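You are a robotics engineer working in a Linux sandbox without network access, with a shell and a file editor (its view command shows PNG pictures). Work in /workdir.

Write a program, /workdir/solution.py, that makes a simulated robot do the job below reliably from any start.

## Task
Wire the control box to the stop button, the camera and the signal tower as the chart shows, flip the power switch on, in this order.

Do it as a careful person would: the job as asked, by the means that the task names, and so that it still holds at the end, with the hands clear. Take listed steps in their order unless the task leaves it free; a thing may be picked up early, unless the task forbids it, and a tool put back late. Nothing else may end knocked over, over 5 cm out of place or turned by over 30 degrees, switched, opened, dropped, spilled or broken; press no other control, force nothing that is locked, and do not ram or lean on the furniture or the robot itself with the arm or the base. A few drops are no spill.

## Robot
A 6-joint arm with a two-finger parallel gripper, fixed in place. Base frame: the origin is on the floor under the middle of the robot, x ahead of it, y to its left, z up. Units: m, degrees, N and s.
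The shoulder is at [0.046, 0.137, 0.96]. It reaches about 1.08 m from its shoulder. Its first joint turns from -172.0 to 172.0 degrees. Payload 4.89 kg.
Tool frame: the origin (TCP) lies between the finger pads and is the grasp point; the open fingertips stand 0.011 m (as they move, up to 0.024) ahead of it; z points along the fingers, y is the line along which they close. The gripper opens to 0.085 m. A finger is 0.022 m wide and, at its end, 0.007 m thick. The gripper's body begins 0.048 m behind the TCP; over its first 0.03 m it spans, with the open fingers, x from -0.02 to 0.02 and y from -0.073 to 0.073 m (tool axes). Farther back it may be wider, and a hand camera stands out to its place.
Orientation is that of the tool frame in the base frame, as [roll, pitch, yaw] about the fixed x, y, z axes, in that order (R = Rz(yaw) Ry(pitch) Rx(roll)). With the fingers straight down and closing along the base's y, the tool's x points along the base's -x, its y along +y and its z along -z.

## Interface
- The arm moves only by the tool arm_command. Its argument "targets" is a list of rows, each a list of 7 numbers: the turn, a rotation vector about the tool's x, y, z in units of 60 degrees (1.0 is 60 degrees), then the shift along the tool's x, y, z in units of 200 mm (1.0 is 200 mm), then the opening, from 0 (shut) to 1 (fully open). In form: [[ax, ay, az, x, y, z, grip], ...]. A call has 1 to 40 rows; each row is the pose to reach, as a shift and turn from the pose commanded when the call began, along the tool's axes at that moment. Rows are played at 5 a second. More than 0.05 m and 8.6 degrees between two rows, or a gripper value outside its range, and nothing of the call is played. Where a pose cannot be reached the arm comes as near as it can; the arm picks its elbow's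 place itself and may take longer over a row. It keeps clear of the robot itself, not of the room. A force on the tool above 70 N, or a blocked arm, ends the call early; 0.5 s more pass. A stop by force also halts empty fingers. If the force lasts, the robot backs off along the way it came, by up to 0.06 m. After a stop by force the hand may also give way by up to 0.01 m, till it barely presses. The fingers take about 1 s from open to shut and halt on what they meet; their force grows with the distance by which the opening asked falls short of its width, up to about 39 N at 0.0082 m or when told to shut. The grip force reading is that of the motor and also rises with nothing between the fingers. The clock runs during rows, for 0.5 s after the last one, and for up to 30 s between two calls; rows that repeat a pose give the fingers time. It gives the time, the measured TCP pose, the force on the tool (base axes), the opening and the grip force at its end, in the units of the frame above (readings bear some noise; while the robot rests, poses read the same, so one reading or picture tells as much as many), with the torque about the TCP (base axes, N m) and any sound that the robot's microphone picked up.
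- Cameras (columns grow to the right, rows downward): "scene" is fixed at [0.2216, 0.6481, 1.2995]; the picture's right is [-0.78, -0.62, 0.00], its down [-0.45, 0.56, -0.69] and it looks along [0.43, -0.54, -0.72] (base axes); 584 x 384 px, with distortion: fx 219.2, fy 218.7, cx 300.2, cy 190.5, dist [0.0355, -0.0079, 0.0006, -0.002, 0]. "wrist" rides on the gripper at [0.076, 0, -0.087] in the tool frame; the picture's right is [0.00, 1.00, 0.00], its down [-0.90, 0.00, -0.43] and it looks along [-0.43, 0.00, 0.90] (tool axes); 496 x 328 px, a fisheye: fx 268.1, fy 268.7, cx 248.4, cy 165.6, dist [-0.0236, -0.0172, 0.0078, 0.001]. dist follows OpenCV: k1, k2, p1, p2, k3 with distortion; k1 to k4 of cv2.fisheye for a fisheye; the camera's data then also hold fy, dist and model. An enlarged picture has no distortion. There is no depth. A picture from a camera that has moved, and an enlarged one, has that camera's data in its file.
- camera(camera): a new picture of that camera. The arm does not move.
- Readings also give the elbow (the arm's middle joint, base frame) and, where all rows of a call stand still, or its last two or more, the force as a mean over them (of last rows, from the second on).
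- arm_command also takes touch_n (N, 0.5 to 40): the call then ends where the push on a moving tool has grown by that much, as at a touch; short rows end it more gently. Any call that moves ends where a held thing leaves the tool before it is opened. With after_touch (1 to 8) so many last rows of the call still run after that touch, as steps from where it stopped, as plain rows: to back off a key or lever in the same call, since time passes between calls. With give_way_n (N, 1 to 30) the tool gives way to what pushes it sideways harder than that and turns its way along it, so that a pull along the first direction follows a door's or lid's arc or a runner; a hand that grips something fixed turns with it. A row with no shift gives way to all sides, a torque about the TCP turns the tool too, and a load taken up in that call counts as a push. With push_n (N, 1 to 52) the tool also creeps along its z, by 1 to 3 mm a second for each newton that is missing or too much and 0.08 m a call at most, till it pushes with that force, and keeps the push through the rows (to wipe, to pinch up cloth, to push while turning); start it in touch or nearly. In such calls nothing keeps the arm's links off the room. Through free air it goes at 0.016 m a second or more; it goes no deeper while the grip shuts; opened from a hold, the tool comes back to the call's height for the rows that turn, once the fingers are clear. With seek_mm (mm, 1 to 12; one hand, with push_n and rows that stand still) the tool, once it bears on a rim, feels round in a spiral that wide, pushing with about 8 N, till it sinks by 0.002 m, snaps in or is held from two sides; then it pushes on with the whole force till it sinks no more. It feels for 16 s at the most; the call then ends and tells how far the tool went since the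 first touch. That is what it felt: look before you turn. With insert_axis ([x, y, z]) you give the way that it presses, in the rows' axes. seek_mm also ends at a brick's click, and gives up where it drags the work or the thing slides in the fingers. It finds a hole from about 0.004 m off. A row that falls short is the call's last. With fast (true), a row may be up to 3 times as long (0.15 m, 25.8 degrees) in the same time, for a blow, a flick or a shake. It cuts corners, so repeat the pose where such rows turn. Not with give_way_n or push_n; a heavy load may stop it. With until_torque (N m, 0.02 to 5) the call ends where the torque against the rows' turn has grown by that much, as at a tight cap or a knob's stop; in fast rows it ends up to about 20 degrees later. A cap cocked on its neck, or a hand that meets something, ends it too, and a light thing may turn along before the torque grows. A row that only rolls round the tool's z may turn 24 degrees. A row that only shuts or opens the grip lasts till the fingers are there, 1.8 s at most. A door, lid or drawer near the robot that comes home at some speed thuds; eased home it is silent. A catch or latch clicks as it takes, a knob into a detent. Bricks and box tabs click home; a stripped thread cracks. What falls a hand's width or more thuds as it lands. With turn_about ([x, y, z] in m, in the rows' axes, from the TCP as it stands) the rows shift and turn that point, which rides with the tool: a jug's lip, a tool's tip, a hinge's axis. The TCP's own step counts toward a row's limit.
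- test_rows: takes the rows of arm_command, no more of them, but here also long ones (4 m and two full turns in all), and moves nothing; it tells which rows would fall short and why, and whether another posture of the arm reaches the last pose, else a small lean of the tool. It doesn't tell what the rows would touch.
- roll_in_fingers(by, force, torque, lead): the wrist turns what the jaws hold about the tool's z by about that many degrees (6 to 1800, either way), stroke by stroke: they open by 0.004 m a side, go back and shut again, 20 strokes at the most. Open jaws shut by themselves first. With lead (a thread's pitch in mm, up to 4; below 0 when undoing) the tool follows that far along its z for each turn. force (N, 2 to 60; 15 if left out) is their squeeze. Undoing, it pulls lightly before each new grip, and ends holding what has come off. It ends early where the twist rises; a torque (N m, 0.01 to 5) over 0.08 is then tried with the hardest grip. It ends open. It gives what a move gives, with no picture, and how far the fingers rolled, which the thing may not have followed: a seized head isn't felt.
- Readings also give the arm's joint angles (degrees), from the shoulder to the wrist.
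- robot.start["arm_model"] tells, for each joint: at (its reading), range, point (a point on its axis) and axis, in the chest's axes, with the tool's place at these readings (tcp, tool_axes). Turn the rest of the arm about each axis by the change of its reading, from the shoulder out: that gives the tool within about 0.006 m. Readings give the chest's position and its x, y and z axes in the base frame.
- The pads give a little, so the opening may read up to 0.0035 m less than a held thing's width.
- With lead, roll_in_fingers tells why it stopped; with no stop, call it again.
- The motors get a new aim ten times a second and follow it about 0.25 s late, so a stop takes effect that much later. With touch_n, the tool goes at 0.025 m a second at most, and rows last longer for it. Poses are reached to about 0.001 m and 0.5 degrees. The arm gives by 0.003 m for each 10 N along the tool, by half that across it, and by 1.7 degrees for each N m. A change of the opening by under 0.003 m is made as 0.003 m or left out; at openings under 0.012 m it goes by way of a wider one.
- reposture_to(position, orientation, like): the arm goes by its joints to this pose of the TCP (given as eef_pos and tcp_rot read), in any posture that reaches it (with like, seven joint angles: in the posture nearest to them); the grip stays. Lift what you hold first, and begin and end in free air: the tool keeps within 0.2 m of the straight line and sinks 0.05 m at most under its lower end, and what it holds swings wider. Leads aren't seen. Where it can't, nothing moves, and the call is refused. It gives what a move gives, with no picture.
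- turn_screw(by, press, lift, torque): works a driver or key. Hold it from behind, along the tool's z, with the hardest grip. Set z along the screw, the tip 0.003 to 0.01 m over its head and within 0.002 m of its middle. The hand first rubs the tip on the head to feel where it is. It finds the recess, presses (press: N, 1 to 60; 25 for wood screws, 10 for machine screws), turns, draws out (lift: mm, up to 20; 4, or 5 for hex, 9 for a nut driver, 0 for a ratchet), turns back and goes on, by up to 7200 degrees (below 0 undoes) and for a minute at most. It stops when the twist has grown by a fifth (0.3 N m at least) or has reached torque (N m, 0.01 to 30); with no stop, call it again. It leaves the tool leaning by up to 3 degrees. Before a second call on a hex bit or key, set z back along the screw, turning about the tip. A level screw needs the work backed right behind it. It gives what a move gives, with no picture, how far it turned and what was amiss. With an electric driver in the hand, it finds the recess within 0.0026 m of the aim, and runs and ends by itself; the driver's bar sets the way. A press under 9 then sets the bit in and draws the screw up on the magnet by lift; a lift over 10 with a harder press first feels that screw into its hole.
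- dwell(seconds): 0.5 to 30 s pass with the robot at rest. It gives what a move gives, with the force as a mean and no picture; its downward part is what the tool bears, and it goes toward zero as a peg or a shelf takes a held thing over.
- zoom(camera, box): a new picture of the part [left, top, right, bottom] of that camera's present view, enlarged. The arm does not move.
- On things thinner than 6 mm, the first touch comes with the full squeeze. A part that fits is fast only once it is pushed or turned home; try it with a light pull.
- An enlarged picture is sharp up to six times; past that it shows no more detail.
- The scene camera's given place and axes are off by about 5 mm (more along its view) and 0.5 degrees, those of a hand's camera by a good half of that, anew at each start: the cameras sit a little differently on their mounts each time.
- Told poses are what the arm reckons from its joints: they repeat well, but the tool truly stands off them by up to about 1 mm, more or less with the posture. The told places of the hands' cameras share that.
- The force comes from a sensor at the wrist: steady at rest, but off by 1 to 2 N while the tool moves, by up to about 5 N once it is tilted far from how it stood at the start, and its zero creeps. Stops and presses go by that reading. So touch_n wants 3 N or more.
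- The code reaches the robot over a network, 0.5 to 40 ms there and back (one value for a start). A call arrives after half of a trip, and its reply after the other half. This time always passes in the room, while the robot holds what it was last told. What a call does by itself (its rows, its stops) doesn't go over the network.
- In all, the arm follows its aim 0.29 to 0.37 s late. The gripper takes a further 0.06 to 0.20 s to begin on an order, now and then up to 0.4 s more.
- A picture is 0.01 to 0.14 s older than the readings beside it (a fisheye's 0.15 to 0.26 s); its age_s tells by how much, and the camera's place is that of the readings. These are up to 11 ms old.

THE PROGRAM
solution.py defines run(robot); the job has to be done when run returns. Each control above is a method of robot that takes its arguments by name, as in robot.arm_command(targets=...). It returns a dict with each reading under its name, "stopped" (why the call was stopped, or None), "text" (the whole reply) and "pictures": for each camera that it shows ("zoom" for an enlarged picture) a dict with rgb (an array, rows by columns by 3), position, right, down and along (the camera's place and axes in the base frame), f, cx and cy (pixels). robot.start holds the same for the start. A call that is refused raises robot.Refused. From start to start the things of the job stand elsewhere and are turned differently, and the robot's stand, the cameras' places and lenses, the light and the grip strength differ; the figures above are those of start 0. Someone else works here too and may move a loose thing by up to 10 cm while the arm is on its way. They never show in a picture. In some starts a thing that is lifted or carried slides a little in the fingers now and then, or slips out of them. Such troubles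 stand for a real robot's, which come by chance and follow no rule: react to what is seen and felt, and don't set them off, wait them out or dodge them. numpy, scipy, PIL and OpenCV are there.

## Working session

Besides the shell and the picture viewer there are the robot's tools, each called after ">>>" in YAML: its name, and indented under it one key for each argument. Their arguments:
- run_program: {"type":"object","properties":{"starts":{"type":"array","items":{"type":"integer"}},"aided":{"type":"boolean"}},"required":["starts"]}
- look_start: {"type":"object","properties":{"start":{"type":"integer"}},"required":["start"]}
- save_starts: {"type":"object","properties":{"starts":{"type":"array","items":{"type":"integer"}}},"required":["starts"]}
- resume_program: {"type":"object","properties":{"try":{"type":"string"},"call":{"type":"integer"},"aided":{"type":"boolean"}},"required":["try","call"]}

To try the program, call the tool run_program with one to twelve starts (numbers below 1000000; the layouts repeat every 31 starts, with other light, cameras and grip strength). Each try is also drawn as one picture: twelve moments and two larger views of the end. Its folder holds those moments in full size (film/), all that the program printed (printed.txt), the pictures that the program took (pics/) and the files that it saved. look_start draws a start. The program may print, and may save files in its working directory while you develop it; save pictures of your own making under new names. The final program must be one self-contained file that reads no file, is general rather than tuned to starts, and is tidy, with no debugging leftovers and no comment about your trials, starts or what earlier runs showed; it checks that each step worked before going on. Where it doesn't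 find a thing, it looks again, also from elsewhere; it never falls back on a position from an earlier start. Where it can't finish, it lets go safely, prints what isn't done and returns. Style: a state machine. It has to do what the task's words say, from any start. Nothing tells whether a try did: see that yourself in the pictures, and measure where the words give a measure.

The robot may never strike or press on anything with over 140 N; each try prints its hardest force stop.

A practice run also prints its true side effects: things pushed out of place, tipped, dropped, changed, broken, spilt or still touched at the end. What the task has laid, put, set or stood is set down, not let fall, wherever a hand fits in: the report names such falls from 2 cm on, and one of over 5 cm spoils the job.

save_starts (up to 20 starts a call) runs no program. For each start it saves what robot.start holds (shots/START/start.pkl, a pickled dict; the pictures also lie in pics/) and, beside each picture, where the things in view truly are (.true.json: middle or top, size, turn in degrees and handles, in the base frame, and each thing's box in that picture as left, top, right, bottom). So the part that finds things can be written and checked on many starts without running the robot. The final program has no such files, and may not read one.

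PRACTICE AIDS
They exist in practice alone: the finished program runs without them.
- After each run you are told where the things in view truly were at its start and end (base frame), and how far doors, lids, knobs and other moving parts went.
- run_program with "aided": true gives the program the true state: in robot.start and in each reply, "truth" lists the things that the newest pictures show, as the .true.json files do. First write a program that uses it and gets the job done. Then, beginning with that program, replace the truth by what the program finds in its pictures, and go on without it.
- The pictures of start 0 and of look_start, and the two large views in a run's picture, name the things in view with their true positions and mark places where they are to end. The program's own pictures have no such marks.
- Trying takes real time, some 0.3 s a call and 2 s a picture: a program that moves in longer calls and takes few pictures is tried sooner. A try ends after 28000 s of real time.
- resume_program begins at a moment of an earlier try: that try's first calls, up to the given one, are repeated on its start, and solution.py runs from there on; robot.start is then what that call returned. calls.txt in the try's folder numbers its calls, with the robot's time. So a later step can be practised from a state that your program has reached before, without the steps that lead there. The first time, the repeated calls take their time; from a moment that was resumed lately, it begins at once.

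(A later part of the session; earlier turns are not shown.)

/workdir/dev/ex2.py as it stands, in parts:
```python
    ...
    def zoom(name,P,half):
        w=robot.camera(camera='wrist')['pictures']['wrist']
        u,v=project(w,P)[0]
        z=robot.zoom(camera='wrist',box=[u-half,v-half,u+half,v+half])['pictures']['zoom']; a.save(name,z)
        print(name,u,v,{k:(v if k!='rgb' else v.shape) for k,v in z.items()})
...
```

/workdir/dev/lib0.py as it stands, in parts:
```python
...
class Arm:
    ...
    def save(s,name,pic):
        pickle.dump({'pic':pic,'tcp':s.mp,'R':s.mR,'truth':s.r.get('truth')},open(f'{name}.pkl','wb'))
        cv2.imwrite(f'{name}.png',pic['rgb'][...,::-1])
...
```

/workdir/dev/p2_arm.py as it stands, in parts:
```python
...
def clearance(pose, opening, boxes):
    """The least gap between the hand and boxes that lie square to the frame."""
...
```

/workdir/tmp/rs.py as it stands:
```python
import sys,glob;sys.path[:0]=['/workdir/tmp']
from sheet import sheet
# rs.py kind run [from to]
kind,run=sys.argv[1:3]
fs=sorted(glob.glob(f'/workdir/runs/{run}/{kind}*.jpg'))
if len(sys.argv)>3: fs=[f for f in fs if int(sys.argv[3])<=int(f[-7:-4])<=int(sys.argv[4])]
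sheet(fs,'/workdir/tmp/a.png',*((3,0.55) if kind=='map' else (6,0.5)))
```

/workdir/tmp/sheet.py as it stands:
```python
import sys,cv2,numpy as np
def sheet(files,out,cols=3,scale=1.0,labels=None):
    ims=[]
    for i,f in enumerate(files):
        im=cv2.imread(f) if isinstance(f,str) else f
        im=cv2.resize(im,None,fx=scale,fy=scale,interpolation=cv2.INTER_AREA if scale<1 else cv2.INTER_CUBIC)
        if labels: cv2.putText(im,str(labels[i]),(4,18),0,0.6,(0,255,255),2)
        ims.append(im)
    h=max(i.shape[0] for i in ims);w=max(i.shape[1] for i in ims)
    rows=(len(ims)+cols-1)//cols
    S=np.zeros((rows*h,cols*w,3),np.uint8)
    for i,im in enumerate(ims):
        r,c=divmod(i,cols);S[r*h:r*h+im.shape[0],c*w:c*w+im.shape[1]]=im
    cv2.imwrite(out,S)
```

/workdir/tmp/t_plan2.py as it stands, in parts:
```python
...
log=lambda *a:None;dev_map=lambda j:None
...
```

View /workdir/runs/019_start3/film.png

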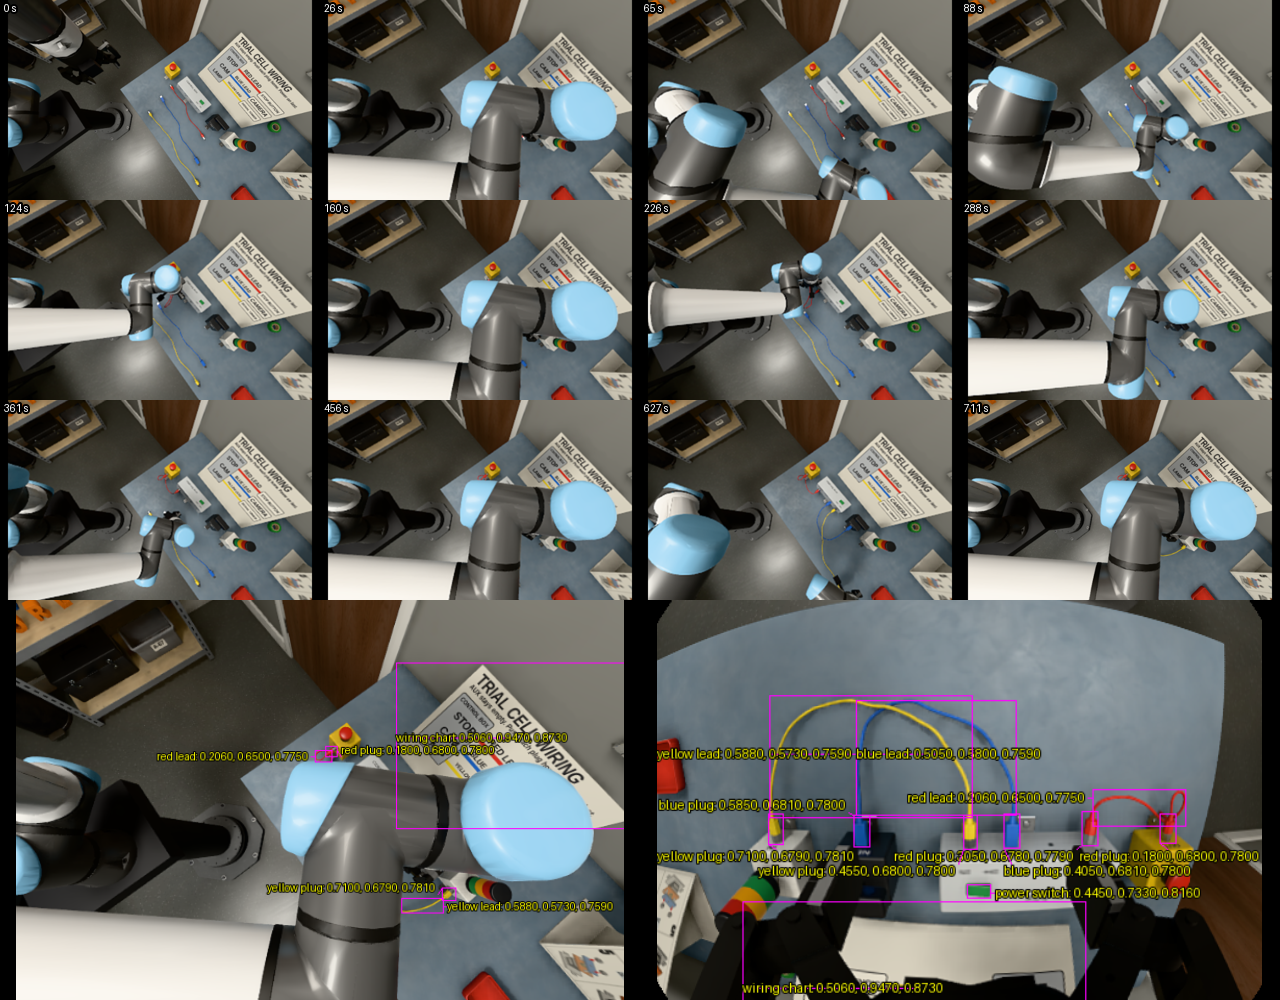

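```bash
cd /workdir && sed -n '190,330p' runs/019_start3/log.txt | cut -c1-215 | grep -v 'plug?'; python3 tmp/rs.py map 019_start3 90 190
```

```text
#98 camera
   map ['STOP'] {'red': [(-233, -15, 160)], 'blue': [(-59, -163, 180), (342, -159, 0)], 'yellow': [(-135, -239, 180), (334, -255, -10)]}
STATE choose
STATE plan_grasp
STATE pull_cord
   tug red [-0.129 -0.095  0.024] [-0.029 -0.095  0.024]
#99 t=198.8 rows=4 p=[0.4644, 0.5823, 1.0257] r=[-180.0, -5.6, -90.2] F=[1.0, 0.86, -0.42] w=0.0164 j7=-43.9 el=64.5   
#100 t=201.6 rows=11 p=[0.3153, 0.6003, 0.8236] r=[-179.9, 0.1, -69.5] F=[0.66, 0.34, -0.23] w=0.0164 j7=-55.4 el=95.9   
#101 t=202.7 rows=2 p=[0.3153, 0.6004, 0.7938] r=[-179.9, 0.1, -69.5] F=[0.6, 0.4, 0.3] w=0.0164 j7=-55.4 el=96.8   
#102 t=204.1 rows=2 p=[0.3156, 0.6011, 0.7762] r=[-179.9, 0.1, -69.5] F=[0.4, 0.8, 1.2] w=0.0164 j7=-55.3 el=97.1   
#103 t=206.0 rows=8 p=[0.3155, 0.601, 0.7684] r=[-179.8, 0.2, -69.5] F=[-0.3, 0.7, 2.2] w=0.0164 j7=-55.4 el=97.3  stopped in row 7: the force on the tool changed by as much as was asked; the commanded pose now lies
   short 4.3
SETBACK pull_cord the fingers came down on something
STATE recover
#104 t=207.7 rows=4 p=[0.3151, 0.6003, 0.7682] r=[-179.8, 0.3, -69.5] F=[-0.54, 1.11, 1.79] w=0.0265 j7=-55.5 el=97.5   
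STATE look_over
#105 t=209.1 rows=3 p=[0.3156, 0.6001, 0.8291] r=[-179.8, 0.2, -69.5] F=[0.4, 0.6, -0.4] w=0.0265 j7=-55.4 el=95.8   
#106 t=211.9 rows=11 p=[0.4641, 0.5821, 1.0247] r=[-179.9, -5.3, -90.2] F=[0.27, 0.17, -0.49] w=0.0265 j7=-44.0 el=64.9   
#107 t=214.2 rows=4 p=[0.4641, 0.5821, 1.0248] r=[-179.9, -5.3, -90.2] F=[0.25, 0.37, -0.94] w=0.0851 j7=-44.1 el=64.9   
#108 camera
   map ['STOP'] {'red': [(-231, -15, 150)], 'blue': [(-59, -163, 180), (342, -159, 0)], 'yellow': [(-135, -239, 180), (336, -255, -10)]}
STATE choose
STATE plan_grasp
STATE pull_cord
   tug red [-0.191 -0.039  0.024] [-0.191 -0.139  0.024]
#109 t=218.3 rows=4 p=[0.4641, 0.5821, 1.0248] r=[-179.9, -5.3, -90.2] F=[0.24, 0.37, -0.97] w=0.016 j7=-44.1 el=64.9   
#110 t=221.3 rows=12 p=[0.253, 0.657, 0.8235] r=[179.9, 0.2, -33.1] F=[0.35, 0.49, -0.12] w=0.016 j7=-84.6 el=89.3   
#111 t=222.4 rows=2 p=[0.2534, 0.6568, 0.7938] r=[179.8, 0.1, -33.2] F=[0.3, 0.2, 0.1] w=0.016 j7=-84.6 el=90.2   
#112 t=223.7 rows=2 p=[0.2528, 0.6577, 0.7869] r=[-179.9, 0.1, -33.1] F=[-0.6, -0.3, 0.0] w=0.016 j7=-84.5 el=90.5  stopped in row 2: the force on the tool changed by as much as was asked; the commanded pose now lie
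   short 22.8
SETBACK pull_cord the fingers came down on something
STATE recover
#113 t=225.6 rows=4 p=[0.2509, 0.6543, 0.7863] r=[-179.7, 0.1, -32.8] F=[-5.97, -7.11, 0.91] w=0.0248 j7=-84.8 el=91.4   
STATE look_over
#114 t=226.8 rows=2 p=[0.2527, 0.6566, 0.8297] r=[-180.0, 0.2, -33.1] F=[0.3, 0.2, -0.3] w=0.0259 j7=-84.6 el=89.3   
#115 t=229.8 rows=12 p=[0.4643, 0.582, 1.0261] r=[-179.9, -5.4, -90.0] F=[0.39, 0.46, -0.26] w=0.0259 j7=-44.2 el=64.7   
#116 t=232.1 rows=4 p=[0.4642, 0.582, 1.026] r=[-179.9, -5.4, -90.0] F=[0.27, 0.85, -0.62] w=0.0851 j7=-44.2 el=64.7   
#117 camera
   map ['STOP'] {'red': [(-231, -15, 150)], 'blue': [(-59, -163, 180), (342, -159, 0)], 'yellow': [(-135, -239, 180), (334, -255, -10)]}
STATE choose
STATE plan_grasp
STATE pull_cord
   tug red [-0.192 -0.039  0.024] [-0.192 -0.139  0.024]
#118 t=236.2 rows=4 p=[0.4642, 0.582, 1.026] r=[-179.9, -5.4, -90.0] F=[0.22, 0.84, -0.65] w=0.0157 j7=-44.2 el=64.7   
#119 t=239.2 rows=12 p=[0.2528, 0.6569, 0.8243] r=[179.8, -0.1, -33.2] F=[0.57, 0.55, 0.25] w=0.0157 j7=-84.4 el=89.3   
#120 t=240.3 rows=2 p=[0.253, 0.6567, 0.7938] r=[179.8, -0.1, -33.3] F=[0.6, 0.4, 0.4] w=0.0157 j7=-84.4 el=90.2   
#121 t=241.7 rows=2 p=[0.2519, 0.656, 0.7832] r=[180.0, -0.2, -32.9] F=[-3.4, -1.1, -2.6] w=0.0151 j7=-84.7 el=90.8  stopped in row 2: the force on the tool changed by as much as was asked; the commanded pose now li
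   short 19.1
SETBACK pull_cord the fingers came down on something
STATE recover
#122 t=244.0 rows=4 p=[0.2497, 0.654, 0.7819] r=[-179.7, -0.4, -32.4] F=[-5.13, -4.35, -0.41] w=0.0245 j7=-85.0 el=91.5   
STATE look_over
#123 t=245.2 rows=2 p=[0.2531, 0.6565, 0.8313] r=[-179.8, 0.1, -32.9] F=[0.4, 0.3, -0.4] w=0.0256 j7=-84.8 el=89.4   
#124 t=248.2 rows=12 p=[0.4644, 0.5823, 1.028] r=[-180.0, -5.3, -90.1] F=[0.33, 0.29, -0.08] w=0.0256 j7=-44.2 el=64.6   
#125 t=250.7 rows=4 p=[0.4644, 0.5823, 1.028] r=[-180.0, -5.3, -90.1] F=[0.12, 0.66, -0.44] w=0.0851 j7=-44.2 el=64.6   
#126 camera
   map ['STOP'] {'red': [(-231, -15, 150)], 'blue': [(-59, -163, 180), (342, -159, 0)], 'yellow': [(-135, -239, 180), (334, -255, -10)]}
STATE choose
STATE plan_grasp
STATE pull_cord
   tug red [-0.138 -0.097  0.024] [ 0.002 -0.097  0.024]
#127 t=254.7 rows=4 p=[0.4644, 0.5823, 1.028] r=[-180.0, -5.3, -90.1] F=[0.13, 0.74, -0.47] w=0.0164 j7=-44.2 el=64.6   
#128 t=257.5 rows=11 p=[0.3063, 0.5984, 0.8262] r=[179.9, -0.2, -62.2] F=[0.8, 0.39, 0.1] w=0.0164 j7=-62.1 el=96.4   
#129 t=258.6 rows=2 p=[0.3065, 0.5987, 0.7957] r=[179.8, -0.3, -62.2] F=[0.1, 0.1, -0.1] w=0.0164 j7=-62.1 el=97.3   
#130 t=260.0 rows=2 p=[0.3065, 0.5987, 0.7786] r=[179.8, -0.2, -62.2] F=[0.4, 0.8, 0.7] w=0.0164 j7=-62.1 el=97.7   
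#131 t=262.5 rows=8 p=[0.3067, 0.5989, 0.7643] r=[179.9, -0.2, -62.2] F=[0.2, 0.4, 0.5] w=0.0164 j7=-62.1 el=98.0  stopped in row 8: the force on the tool changed by as much as was asked; the commanded pose now lies
   short 0.2
#132 t=263.3 rows=1 p=[0.3067, 0.599, 0.7643] r=[179.9, -0.2, -62.2] F=[0.1, 0.2, 0.2] w=0.0164 j7=-62.1 el=98.0   
#133 t=265.4 rows=4 p=[0.3065, 0.5987, 0.7651] r=[179.9, -0.2, -62.2] F=[0.5, 0.26, -0.04] w=0.0029 j7=-62.1 el=98.0   
#134 t=272.5 rows=10 p=[0.4446, 0.5981, 0.7858] r=[180.0, 0.0, -62.3] F=[-6.6, 2.1, -1.2] w=0.0029 j7=-71.3 el=85.1   
#135 t=273.9 rows=3 p=[0.4452, 0.5987, 0.7679] r=[179.9, 0.1, -62.2] F=[-5.8, 1.3, 0.4] w=0.0029 j7=-71.5 el=85.3   
#136 t=275.9 rows=4 p=[0.4436, 0.5994, 0.7669] r=[179.8, 0.2, -61.9] F=[-6.06, 2.12, 0.38] w=0.0151 j7=-71.6 el=85.3   
STATE look_over
#137 t=277.3 rows=3 p=[0.4436, 0.5986, 0.8275] r=[179.6, 0.2, -61.9] F=[-7.3, 2.3, -3.1] w=0.016 j7=-71.7 el=83.6   
#138 t=280.0 rows=9 p=[0.4268, 0.5978, 0.9303] r=[175.1, -2.2, -81.9] F=[-16.2, 8.4, -18.7] w=0.016 j7=-51.2 el=75.1  stopped in row 7: the force on the tool passed its limit at 83 N (the readings are from after the
SETBACK look_over stopped in row 7: the force on the tool passed its limit at 83 N (the readings are from after the stop); the commanded pose is now the measured one
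STATE recover
#139 t=283.5 rows=4 p=[0.4197, 0.5989, 0.921] r=[173.5, -1.9, -81.7] F=[-4.5, 2.86, -5.07] w=0.0265 j7=-51.3 el=75.5   
STATE look_over
#140 t=285.9 rows=7 p=[0.4182, 0.6, 0.9426] r=[173.9, -3.0, -85.4] F=[-16.0, 8.8, -20.5] w=0.0212 j7=-47.2 el=73.5  stopped in row 5: the force on the tool passed its limit at 105 N (the readings are from after the 
SETBACK look_over stopped in row 5: the force on the tool passed its limit at 105 N (the readings are from after the stop); the commanded pose is now the measured one
STATE recover
#141 t=288.5 rows=4 p=[0.4117, 0.6011, 0.9322] r=[172.2, -2.7, -85.2] F=[-4.09, 2.64, -4.89] w=0.0308 j7=-47.4 el=73.9   ["out of reach, approached as far as the arm can: row 1 (row 1: the arm can't take that pose f
SETBACK recover a pose was out of reach
STATE recover
#142 t=291.3 rows=4 p=[0.4091, 0.6017, 0.9282] r=[171.4, -2.7, -85.1] F=[-3.24, 2.26, -4.01] w=0.0409 j7=-47.6 el=74.0   
STATE look_over
#143 t=292.7 rows=7 p=[0.4272, 0.5945, 0.9627] r=[171.8, -3.1, -87.1] F=[0.0, -1.1, 0.6] w=0.0376 j7=-46.8 el=69.9  stopped in row 4: the force on the tool passed its limit at 103 N (the readings are from after the 
SETBACK look_over stopped in row 4: the force on the tool passed its limit at 103 N (the readings are from after the stop); the commanded pose is now the measured one
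STATE recover
#144 t=294.3 rows=4 p=[0.425, 0.5966, 0.9619] r=[172.1, -3.1, -86.8] F=[0.25, 0.55, -0.07] w=0.0475 j7=-46.9 el=70.3   
STATE look_over
#145 t=296.2 rows=6 p=[0.4625, 0.5843, 1.0254] r=[-179.9, -5.6, -89.8] F=[0.48, 0.45, -0.57] w=0.0475 j7=-44.1 el=64.4   
#146 t=297.5 rows=3 p=[0.4644, 0.5818, 1.0252] r=[-179.9, -5.6, -89.8] F=[0.04, 0.65, -0.45] w=0.0475 j7=-44.4 el=64.6   
#147 t=299.6 rows=4 p=[0.4644, 0.5819, 1.0252] r=[-179.9, -5.6, -90.2] F=[0.28, 0.71, -0.4] w=0.0851 j7=-44.0 el=64.6   
#148 camera
   map ['STOP'] {'red': [(-131, -121, 0)], 'blue': [(-59, -163, 180), (342, -159, 0)], 'yellow': [(-135, -239, 180), (334, -255, -10)]}
STATE choose
STATE plan_grasp
STATE hover_over_plug
#149 t=303.2 rows=4 p=[0.4644, 0.5819, 1.0252] r=[-179.9, -5.6, -90.2] F=[0.33, 0.74, -0.39] w=0.0295 j7=-44.0 el=64.6   
#150 t=307.2 rows=17 p=[0.3056, 0.5731, 0.8261] r=[179.8, 20.1, 179.9] F=[0.55, 0.61, -0.13] w=0.0295 j7=59.7 el=106.9   
#151 zoom
   fit red 0.95 [-128.7 -121.5    8.1] -4.0 moved [3.3 0.5 0.7] TRUE-est [-0.8 -0.5  0.1] dh=1.2 tilt=90 pitch=1.4
STATE take_plug
#152 t=308.4 rows=2 p=[0.3088, 0.574, 0.796] r=[179.8, 20.0, 176.0] F=[0.4, 0.7, 0.1] w=0.0295 j7=63.7 el=106.3   
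#153 t=309.8 rows=2 p=[0.3092, 0.5743, 0.778] r=[179.8, 20.0, 176.0] F=[0.7, 1.0, 0.0] w=0.0295 j7=63.7 el=106.5   
#154 t=312.2 rows=8 p=[0.3088, 0.5743, 0.7658] r=[179.9, 20.0, 176.0] F=[0.8, 0.4, 0.8] w=0.0295 j7=63.7 el=106.6  stopped in row 8: the force on the tool changed by as much as was asked; the commanded pose now lies
   short -0.6
#155 t=313.1 rows=1 p=[0.3088, 0.5743, 0.7659] r=[179.8, 20.0, 176.0] F=[0.7, 0.2, 0.4] w=0.0295 j7=63.7 el=106.6   
#156 t=315.2 rows=4 p=[0.309, 0.5742, 0.7673] r=[179.8, 20.1, 176.0] F=[0.64, 0.93, 1.28] w=0.0151 j7=63.7 el=106.6   
STATE carry_to_socket
#157 t=323.1 rows=17 p=[0.1795, 0.592, 0.8112] r=[-179.8, 18.7, -90.2] F=[0.5, -0.1, 0.2] w=0.0151 j7=-26.2 el=118.6   
#158 t=325.1 rows=7 p=[0.1793, 0.6312, 0.799] r=[-179.9, 18.7, -90.3] F=[0.13, -0.27, 0.85] w=0.0151 j7=-24.3 el=112.3   
STATE aim
#159 zoom
```

View /workdir/tmp/a.png

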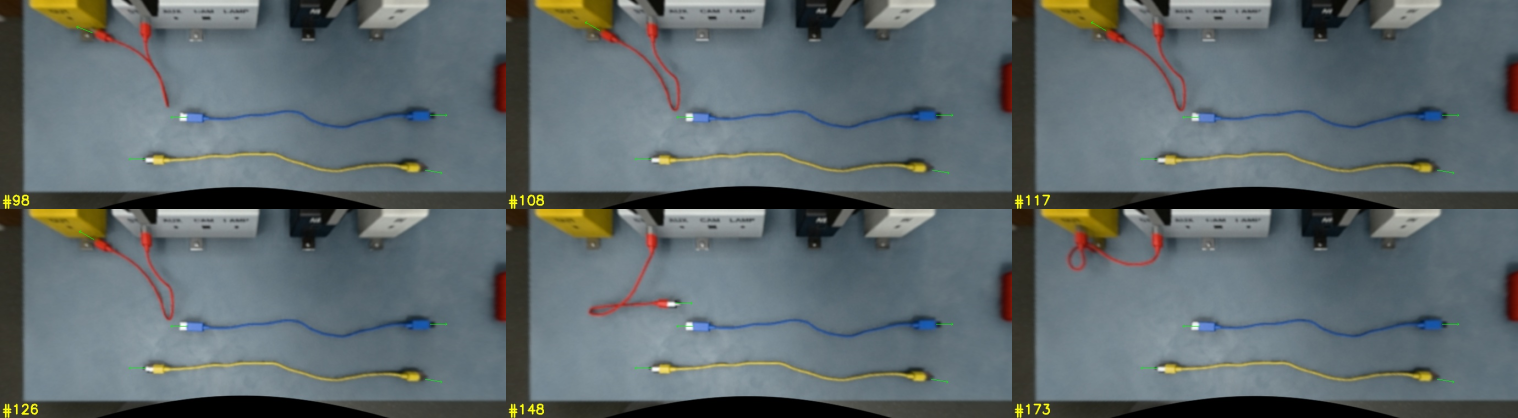

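```bash
cd /workdir && grep -n -A32 'STATE switch_on' runs/019_start29/log.txt | cut -c1-200 | head -50; echo; grep -B1 -A12 'STATE switch_on' runs/019_start3/log.txt | cut -c1-200; python3 tmp/rs.py map 019_start25
```

```text
768:STATE switch_on
769-#385 t=711.8 rows=4 p=[0.2296, 0.6478, 0.8593] r=[-180.0, 20.2, -90.0] F=[0.66, -0.1, -0.08] w=0.0 j7=-28.3 el=106.8   
770-#386 t=714.8 rows=12 p=[0.5029, 0.732, 0.8866] r=[-179.9, 0.2, -89.8] F=[0.66, -0.42, 0.18] w=0.0 j7=-40.4 el=41.9   
771-#387 t=716.5 rows=3 p=[0.5022, 0.7318, 0.8589] r=[-179.9, 0.2, -89.8] F=[0.5, -0.6, 1.3] w=0.0 j7=-40.3 el=44.3   
772-#388 t=719.1 rows=10 p=[0.5022, 0.7319, 0.8464] r=[-179.9, 0.2, -89.8] F=[0.1, -0.4, 1.3] w=0.0 j7=-40.4 el=45.0 click stopped in row 10: the force on the tool changed by as much as was asked; the
773-#389 t=720.5 rows=4 p=[0.5025, 0.7317, 0.8596] r=[-179.9, 0.2, -89.8] F=[0.29, -0.53, -0.08] w=0.0 j7=-40.4 el=44.2   
774-#390 t=721.3 rows=1 p=[0.5025, 0.7318, 0.8586] r=[-179.9, 0.2, -89.8] F=[0.4, -0.1, 0.2] w=0.0 j7=-40.4 el=44.2   
775-#391 t=723.7 rows=10 p=[0.5027, 0.7317, 0.8464] r=[-179.9, 0.2, -89.8] F=[0.2, -0.2, 1.8] w=0.0 j7=-40.4 el=44.9  stopped in row 9: the force on the tool changed by as much as was asked; the comma
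776-   rocker -0.0010140568868308164 True
777-SETBACK switch_on the power switch has not gone over
778-STATE recover
779-#392 t=725.5 rows=4 p=[0.5025, 0.7317, 0.8459] r=[-179.9, 0.2, -89.8] F=[0.55, -0.29, 1.07] w=0.0101 j7=-40.3 el=45.1   
780-STATE look_over
781-#393 t=728.7 rows=12 p=[0.5149, 0.5817, 1.0254] r=[179.9, -5.6, -89.8] F=[0.46, -0.3, 0.74] w=0.0101 j7=-47.2 el=57.2   
782-#394 t=731.1 rows=4 p=[0.5148, 0.5817, 1.0255] r=[179.9, -5.6, -89.8] F=[0.58, -0.53, 0.51] w=0.0847 j7=-47.2 el=57.2   
783-#395 camera
784-   map ['OUT', 'STOP', 'CAM', 'NET', 'LAMP', 'IN'] {'red': [], 'blue': [], 'yellow': []}
785-STATE choose
786-STATE check_wiring
787-#396 t=733.6 rows=4 p=[0.5148, 0.5817, 1.0255] r=[179.9, -5.6, -89.8] F=[0.59, -0.53, 0.47] w=0.03 j7=-47.2 el=57.2   
788-#397 t=736.6 rows=12 p=[0.7564, 0.6495, 0.8595] r=[-169.4, 19.7, -86.4] F=[0.67, 1.54, -0.4] w=0.03 j7=-57.9 el=39.8   
789-#398 zoom
790-   fit yellow 0.95 [264.4 -18.2  40. ] 90.0 moved [0.4 0.8 0. ] TRUE-est [-0.1 -2.  -0. ] dh=-0.1 tilt=90 pitch=0.1
791-#399 t=739.1 rows=8 p=[0.6344, 0.6493, 0.8594] r=[-179.9, 20.1, -89.8] F=[-0.1, 0.68, -0.15] w=0.03 j7=-53.5 el=60.7   
792-#400 zoom
793-   fit blue 0.89 [140.  -17.7  40.1] 89.3 moved [ 0.8 -0.   0. ] TRUE-est [-1.4 -1.3 -0.2] dh=0.6 tilt=90 pitch=0.2
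794-#401 t=741.6 rows=8 p=[0.5045, 0.6486, 0.8595] r=[-179.9, 20.1, -89.8] F=[0.5, 0.31, -0.28] w=0.03 j7=-47.3 el=81.8   
795-#402 zoom
796-   fit yellow 0.97 [  9.9 -17.6  40. ] 90.3 moved [ 0.8 -0.  -0. ] TRUE-est [-0.4 -1.5  0. ] dh=0.7 tilt=90 pitch=0.2
797-#403 t=743.7 rows=6 p=[0.4544, 0.6488, 0.8589] r=[-179.9, 20.1, -89.8] F=[0.39, 0.61, -0.12] w=0.03 j7=-44.5 el=88.0   
798-#404 zoom
799-   fit blue 0.95 [-40.4 -18.   39.8] 90.4 moved [ 0.5  0.5 -0.1] TRUE-est [-0.9 -1.8  0.2] dh=-0.4 tilt=90 pitch=-0.3
800-#405 t=745.9 rows=7 p=[0.3545, 0.649, 0.8592] r=[-179.9, 20.1, -89.7] F=[0.63, 0.27, -0.27] w=0.03 j7=-38.1 el=98.0   
--
806:STATE switch_on
807-#409 t=750.7 rows=4 p=[0.2301, 0.6483, 0.8596] r=[-179.9, 20.1, -89.8] F=[0.73, 0.78, -0.2] w=0.0 j7=-28.6 el=106.6   
808-#410 t=753.8 rows=12 p=[0.5025, 0.7312, 0.887] r=[179.9, 0.1, -89.9] F=[0.81, -0.69, 0.52] w=0.0 j7=-40.3 el=41.9   
809-#411 t=755.5 rows=3 p=[0.5028, 0.7314, 0.8593] r=[179.9, 0.1, -89.9] F=[0.7, -0.8, 0.2] w=0.0 j7=-40.3 el=44.0   
810-#412 t=757.9 rows=10 p=[0.503, 0.7312, 0.8466] r=[179.9, 0.1, -89.9] F=[-0.1, -0.4, 1.6] w=0.0 j7=-40.3 el=44.8  stopped in row 9: the force on the tool changed by as much as was asked; the comman
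811-#413 t=759.2 rows=3 p=[0.503, 0.7312, 0.8463] r=[179.9, 0.1, -89.9] F=[-0.01, -0.73, 3.5] w=0.0 j7=-40.3 el=44.9   
812-#414 t=760.4 rows=3 p=[0.5035, 0.7311, 0.8433] r=[180.0, 0.1, -89.9] F=[1.4, -0.46, 4.19] w=0.0 j7=-40.3 el=45.0 click  
813-#415 t=761.8 rows=4 p=[0.5022, 0.732, 0.8599] r=[179.9, 0.1, -89.9] F=[0.44, -0.19, 0.16] w=0.0 j7=-40.3 el=43.9   
814-#416 t=762.7 rows=1 p=[0.5021, 0.732, 0.8589] r=[179.9, 0.1, -89.9] F=[0.3, -0.3, 0.1] w=0.0 j7=-40.3 el=44.0   
815-#417 t=765.3 rows=10 p=[0.5021, 0.7317, 0.8438] r=[179.9, 0.1, -89.9] F=[0.3, -0.1, 1.8] w=0.0 j7=-40.3 el=45.0  stopped in row 10: the force on the tool changed by as much as was asked; the comma
816-   rocker -0.003614056886830863 True
817-STATE withdraw
818-#418 t=768.4 rows=12 p=[0.5147, 0.5811, 1.0258] r=[-179.8, -5.5, -89.9] F=[0.63, -0.42, 0.51] w=0.0 j7=-47.1 el=57.7   
819-#419 t=771.0 rows=4 p=[0.5144, 0.5816, 1.0259] r=[-179.9, -5.5, -89.9] F=[0.67, -0.66, 0.67] w=0.0851 j7=-47.1 el=57.5   
820-#420 camera
821-real 1054 pics 71

   fit red 0.98 [-265.   -17.5   39.9] 90.0 moved [ 0.9 -0.1  0. ] TRUE-est [-0.9 -0.3  0.4] dh=3.1 tilt=89 pitch=0.0
STATE switch_on
#363 t=692.3 rows=4 p=[0.1797, 0.6499, 0.8595] r=[-180.0, 19.9, -90.2] F=[0.73, -0.33, 1.35] w=0.0 j7=-23.7 el=108.3   
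#364 t=695.3 rows=12 p=[0.453, 0.7318, 0.8876] r=[-179.7, -0.1, -90.0] F=[0.74, 0.52, 0.34] w=0.0 j7=-37.4 el=50.4   
#365 t=697.1 rows=3 p=[0.4527, 0.7318, 0.8588] r=[-179.8, -0.1, -90.0] F=[1.2, 0.1, 0.4] w=0.0 j7=-37.4 el=52.3   
#366 t=699.8 rows=10 p=[0.4533, 0.732, 0.8437] r=[-179.8, -0.1, -90.0] F=[0.7, 0.2, 0.6] w=0.0 j7=-37.5 el=53.1 click stopped in row 10: the force on the tool changed by as much as was asked; the comm
#367 t=701.2 rows=4 p=[0.4537, 0.7321, 0.8606] r=[-179.7, -0.1, -90.0] F=[0.45, 0.3, -0.46] w=0.0 j7=-37.5 el=52.1   
#368 t=702.1 rows=1 p=[0.4536, 0.7321, 0.8592] r=[-179.7, -0.1, -90.0] F=[1.1, 0.6, -0.2] w=0.0 j7=-37.5 el=52.1   
#369 t=704.8 rows=10 p=[0.4537, 0.7324, 0.8436] r=[-179.8, -0.1, -90.0] F=[1.0, 0.4, 1.9] w=0.0 j7=-37.5 el=53.0  stopped in row 10: the force on the tool changed by as much as was asked; the commande
   rocker -0.0035153864043891425 True
STATE withdraw
#370 t=708.0 rows=12 p=[0.4647, 0.5825, 1.0254] r=[-179.9, -5.5, -90.0] F=[1.11, 0.77, -0.23] w=0.0 j7=-44.2 el=64.6   
#371 t=710.7 rows=4 p=[0.4648, 0.5825, 1.0254] r=[-179.9, -5.4, -90.0] F=[1.44, 0.22, -0.45] w=0.0851 j7=-44.2 el=64.6   
#372 camera
```

View /workdir/tmp/a.png

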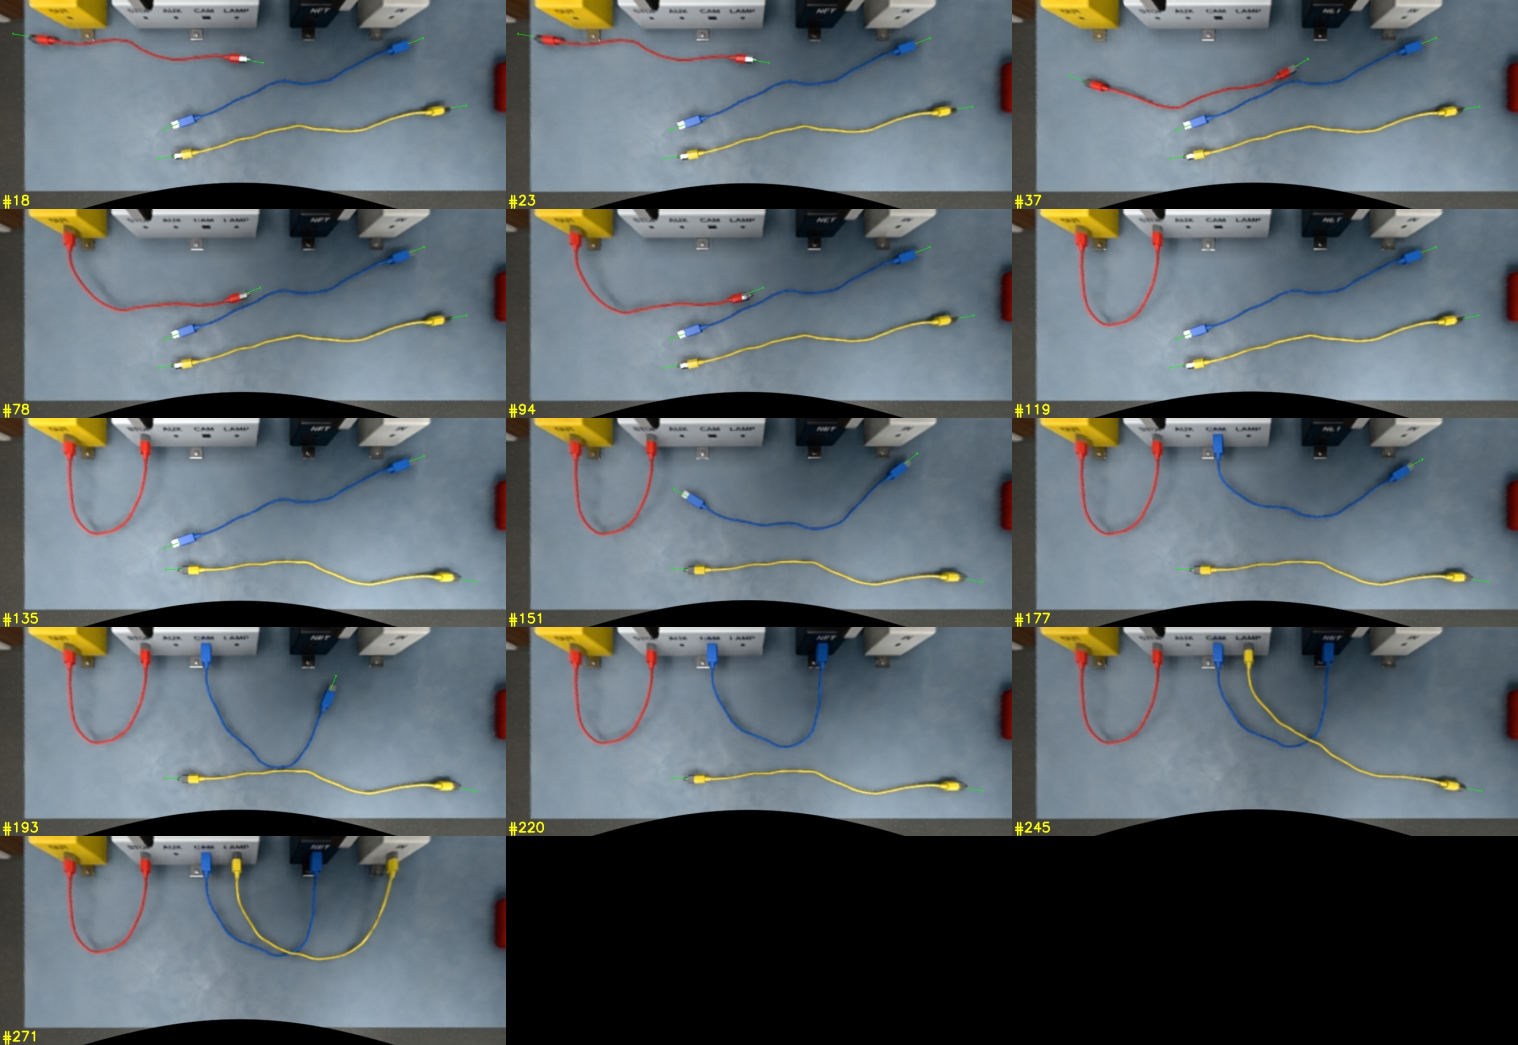

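```bash
cd /workdir && sed -n '130,140p' runs/019_start3/calls.txt | cut -c1-150; cat > solution.py <<'E'
import numpy as np
def run(robot):
    print(robot.start['eef_pos'], robot.start['wrist_force'], robot.start['gripper_width'])
    robot.camera(camera='wrist')
    robot.zoom(camera='wrist', box=[130, 90, 368, 328])
    r = robot.arm_command(targets=[[0,0,0,0,0,0,0.6]]*5); print(r['wrist_force'], r['gripper_width'])
    robot.camera(camera='wrist')
    r = robot.arm_command(targets=[[0,0,0,0,0,0,1.0]]*5); print(r['wrist_force'], r['gripper_width'])
    robot.camera(camera='wrist')
E
```

```text
130 260.0 s arm_command
131 262.5 s arm_command
132 263.3 s arm_command
133 265.4 s arm_command
134 272.5 s arm_command
135 273.9 s arm_command
136 275.9 s arm_command
137 277.3 s arm_command
138 280.0 s arm_command
139 283.5 s arm_command
140 285.9 s arm_command
```

>>> resume_program:
  try: "019_start3"
  call: 137
  aided: true

```text
start 3: the program ran to its end; ended at 283 s after 6 calls; force stops 0; side effects: none; picture: runs/020_start3/film.png
truly, at the start (base frame, m): red lead middle [0.432, 0.649, 0.743]; red plug middle [0.256, 0.669, 0.748], turned 83.0 degrees; red plug middle [0.609, 0.627, 0.748], turned -97.0 degrees; blue lead middle [0.487, 0.542, 0.743]; blue plug middle [0.284, 0.572, 0.746], turned 81.0 degrees; blue plug middle [0.689, 0.511, 0.746], turned -99.0 degrees; yellow lead middle [0.542, 0.452, 0.743]; yellow plug middle [0.309, 0.456, 0.747], turned 88.0 degrees; yellow plug middle [0.774, 0.442, 0.747], turned -92.0 degrees; power switch middle [0.445, 0.733, 0.816], turned to -10.0 degrees (shut -10.0, open 10.0)
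truly, at the end (base frame, m): red lead middle [0.371, 0.608, 0.756]; red plug middle [0.303, 0.663, 0.748], turned 42.0 degrees; red plug middle [0.306, 0.679, 0.78], turned 4.0 degrees; blue lead middle [0.582, 0.53, 0.743]; blue plug middle [0.378, 0.532, 0.746], turned 88.0 degrees; blue plug middle [0.785, 0.535, 0.746], turned -89.0 degrees; yellow lead middle [0.542, 0.452, 0.743]; yellow plug middle [0.309, 0.456, 0.747], turned 88.0 degrees; yellow plug middle [0.774, 0.442, 0.747], turned -92.0 degrees; power switch middle [0.445, 0.733, 0.816], turned to -10.0 degrees (shut -10.0, open 10.0); wiring chart middle [0.506, 0.947, 0.873], turned -3.0 degrees
truly, parts that move: power switch turns from -10 (shut) to 10 (open) degrees: -10 at the start, -10 to -10 on the way, -10 at the end
[0.4434, 0.5988, 0.8275] [-7.3, 2.3, -3.1] 0.016
[-8.6, 2.1, -2.6] 0.0517
[0.1, 0.5, -0.2] 0.0851
```

```bash
cd /workdir && ls runs/020_start3/pics; python3 - <<'E'
import glob
from PIL import Image
fs=sorted(glob.glob('/workdir/runs/020_start3/pics/*.png'))[-4:]
ims=[Image.open(f).convert('RGB') for f in fs]
W=Image.new('RGB',(992,824))
for im,p in zip(ims,[(0,0),(496,0),(0,328),(496,496)]): W.paste(im,p)
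W.save('/workdir/tmp/a.png')
E
```

```text
170_wrist.json
170_wrist.png
171_zoom.json
171_zoom.png
173_wrist.json
173_wrist.png
175_wrist.json
175_wrist.png
```

View /workdir/tmp/a.png

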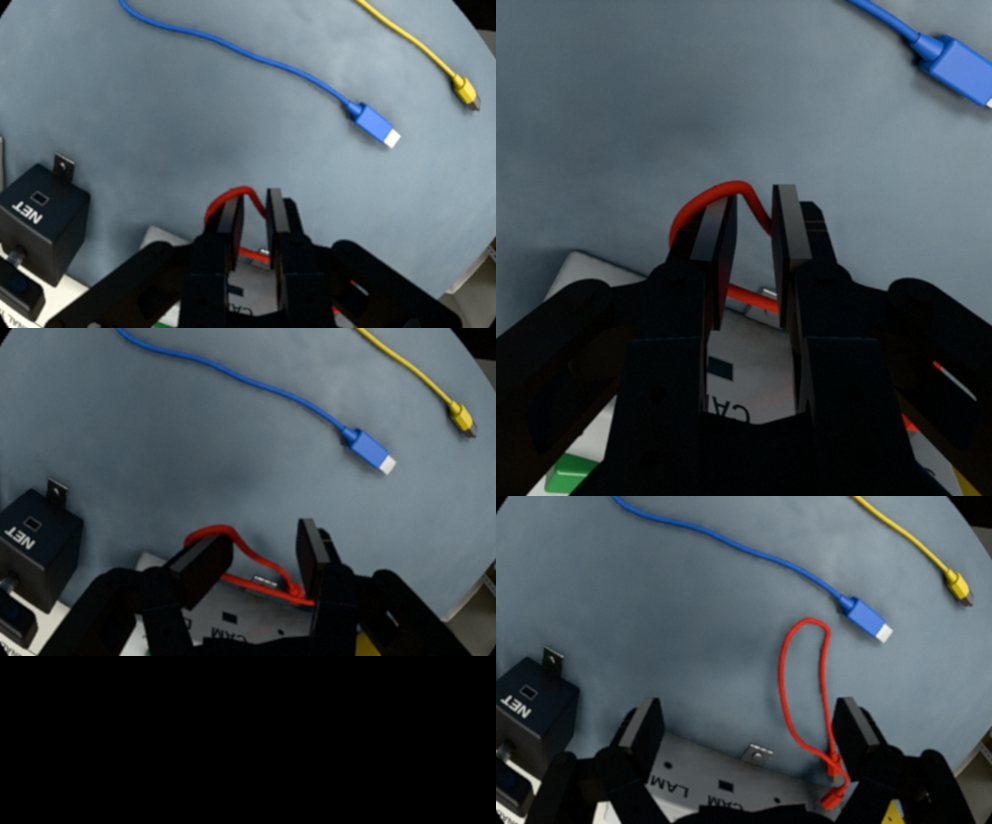

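```bash
cd /workdir
python3 - <<'E'
import glob,re
for d in sorted(glob.glob('/workdir/runs/01[4-9]_*')):
    try: L=open(d+'/log.txt').read().splitlines()
    except: continue
    out=[];m=None
    for i,l in enumerate(L):
        if l.startswith('   map'): m=re.search(r'\[(.*?)\]',l).group(1).replace("'",'')
        if l.startswith('   tug'):
            c=l.split()[1]
            teth=any(s in m for s in {'red':('OUT','STOP'),'blue':('CAM','NET'),'yellow':('LAMP','IN')}[c])
            nxt=[x for x in L[i:i+16] if x.startswith('SETBACK')]
            out.append(c[0]+('T' if teth else '')+('!' if nxt else ''))
    if out: print(d.split('/')[-1],' '.join(out),end=' | ')
E
echo; cat tmp/t_plan2.py; sed -n 20,42p runs/019_start29/log.txt | cut -c1-170 | grep -v 'plug?' | tail -3; grep -A7 '   tug' runs/019_start29/log.txt | cut -c1-150 | grep -E 'tug|short|stopped'; python3 tmp/rs.py map 019_start29 0 112
```

```text
014_start13 y y yT yT | 014_start25 r | 015_start14 y | 015_start24 b | 015_start29 b b y bT | 015_start5 y rT | 017_start15 y! y! y! yT | 017_start24 b | 017_start25 r | 017_start29 b! b! b b | 017_start30 r! | 017_start5 y b rT! | 019_start15 y | 019_start19 y y | 019_start24 b | 019_start25 r | 019_start29 b! b! b rT | 019_start3 rT! rT! rT! rT! | 019_start30 r | 019_start5 y b rT | 019_start9 y | 
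# next move for saved overviews
import sys,time,fnmatch;sys.path[:0]=['/workdir/dev','/workdir/tmp']
from load import *
exec(src('p1_base.py','p2_arm.py','p3_sockets.py','p4_leads.py','p5_plans.py','p6_job.py'))
log=lambda *a:None;dev_map=lambda j:None
for d,n,(o,yaw,m),pic,tr in pickle.load(open('/workdir/tmp/ov.pkl','rb')):
    if not fnmatch.fnmatch(f'{d}#{n}',sys.argv[1]): continue
    i=int(d.split('start')[1]);F=Frame(o,yaw)
    class R: start=pickle.load(open(f'/workdir/shots/{i%31}/start.pkl','rb'))
    j=Job(R);j.survey=Survey(F);j.survey.mount=m;j.arm.frame=F
    for t in tr:
        if t['name'].endswith('plug') and t['centre'][2]>0.77:
            c=t['name'].split()[0];p=F.from_base(t['centre'])
            s=min(WIRING[c],key=lambda s:abs(SOCKET_X[s]-p[0])); j.seated[s]=Plug.seated(c,np.array([SOCKET_X[s],0,0.04]))
    t=time.time();j.map_table(pic);t1=time.time()
    out=''.join(c[0]+''.join('F' if j.planner.firm_grasp(p) else 'L' if j.planner.light_grasp(p) else 't' if j.planner.tug(p) else '-' for p in j.table.plugs[c])+' ' for c in LEADS)
    t2=time.time()
    try:
        st=j.choose()
        if st.__name__=='plan_grasp': st=st()
    except Setback as e: print(d,n,out,e);continue
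    print(d,n,out,st.__name__,j.plug and (j.plug.colour,np.round(j.plug.position[:2],2)),j.socket,j.spot and np.round(j.spot.position[:2],3),j.tug and (np.round(j.tug.grasp.pose.position[:2],2),np.round(j.tug.goal.position[:2],2)),round(t1-t,1),round(time.time()-t2,1))
#22 t=37.0 rows=10 p=[0.5641, 0.4356, 0.7643] r=[-179.9, 0.0, -89.8] F=[0.0, 0.0, 0.6] w=0.0144 j7=-60.9 el=94.6  stopped in row 9: the force on the tool changed by as mu
#23 t=38.0 rows=2 p=[0.5636, 0.4354, 0.8261] r=[-179.8, 0.0, -89.8] F=[0.0, 0.5, -0.1] w=0.0144 j7=-60.9 el=93.1   
   survey Frame(origin=array([0.4936114 , 0.69492249, 0.74001406]), yaw=np.float64(0.07181941310247013)) [ 0.7  0.3  4.4 -8.6  2.2 -0.1] 30
   tug blue [ 0.073 -0.057  0.024] [ 0.003 -0.178  0.024]
#28 t=48.9 rows=8 p=[0.5673, 0.6397, 0.7695] r=[179.9, 0.1, -169.3] F=[-0.2, 0.4, 2.9] w=0.0144 j7=31.4 el=60.3  stopped in row 7: the force on the to
   short 5.1
   tug blue [ 0.073 -0.058  0.024] [ 0.023 -0.145  0.024]
#38 t=69.9 rows=8 p=[0.567, 0.6373, 0.7685] r=[179.9, -0.1, -169.4] F=[-0.1, 0.2, 1.8] w=0.0163 j7=31.4 el=60.7  stopped in row 7: the force on the to
   short 4.1
   tug blue [ 0.093 -0.052  0.024] [ 0.143 -0.139  0.024]
#48 t=91.0 rows=8 p=[0.5862, 0.6428, 0.7645] r=[-180.0, 0.0, -165.5] F=[0.1, 0.2, 0.8] w=0.0156 j7=27.0 el=56.0  stopped in row 8: the force on the to
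   short 0.1
   tug red [-0.126 -0.138  0.024] [-0.187 -0.173  0.024]
#126 t=245.4 rows=8 p=[0.3684, 0.5577, 0.7645] r=[-179.8, -0.2, -107.7] F=[0.4, 0.6, 0.4] w=0.0163 j7=-23.3 el=100.0  stopped in row 8: the force on t
   short 0.1
```

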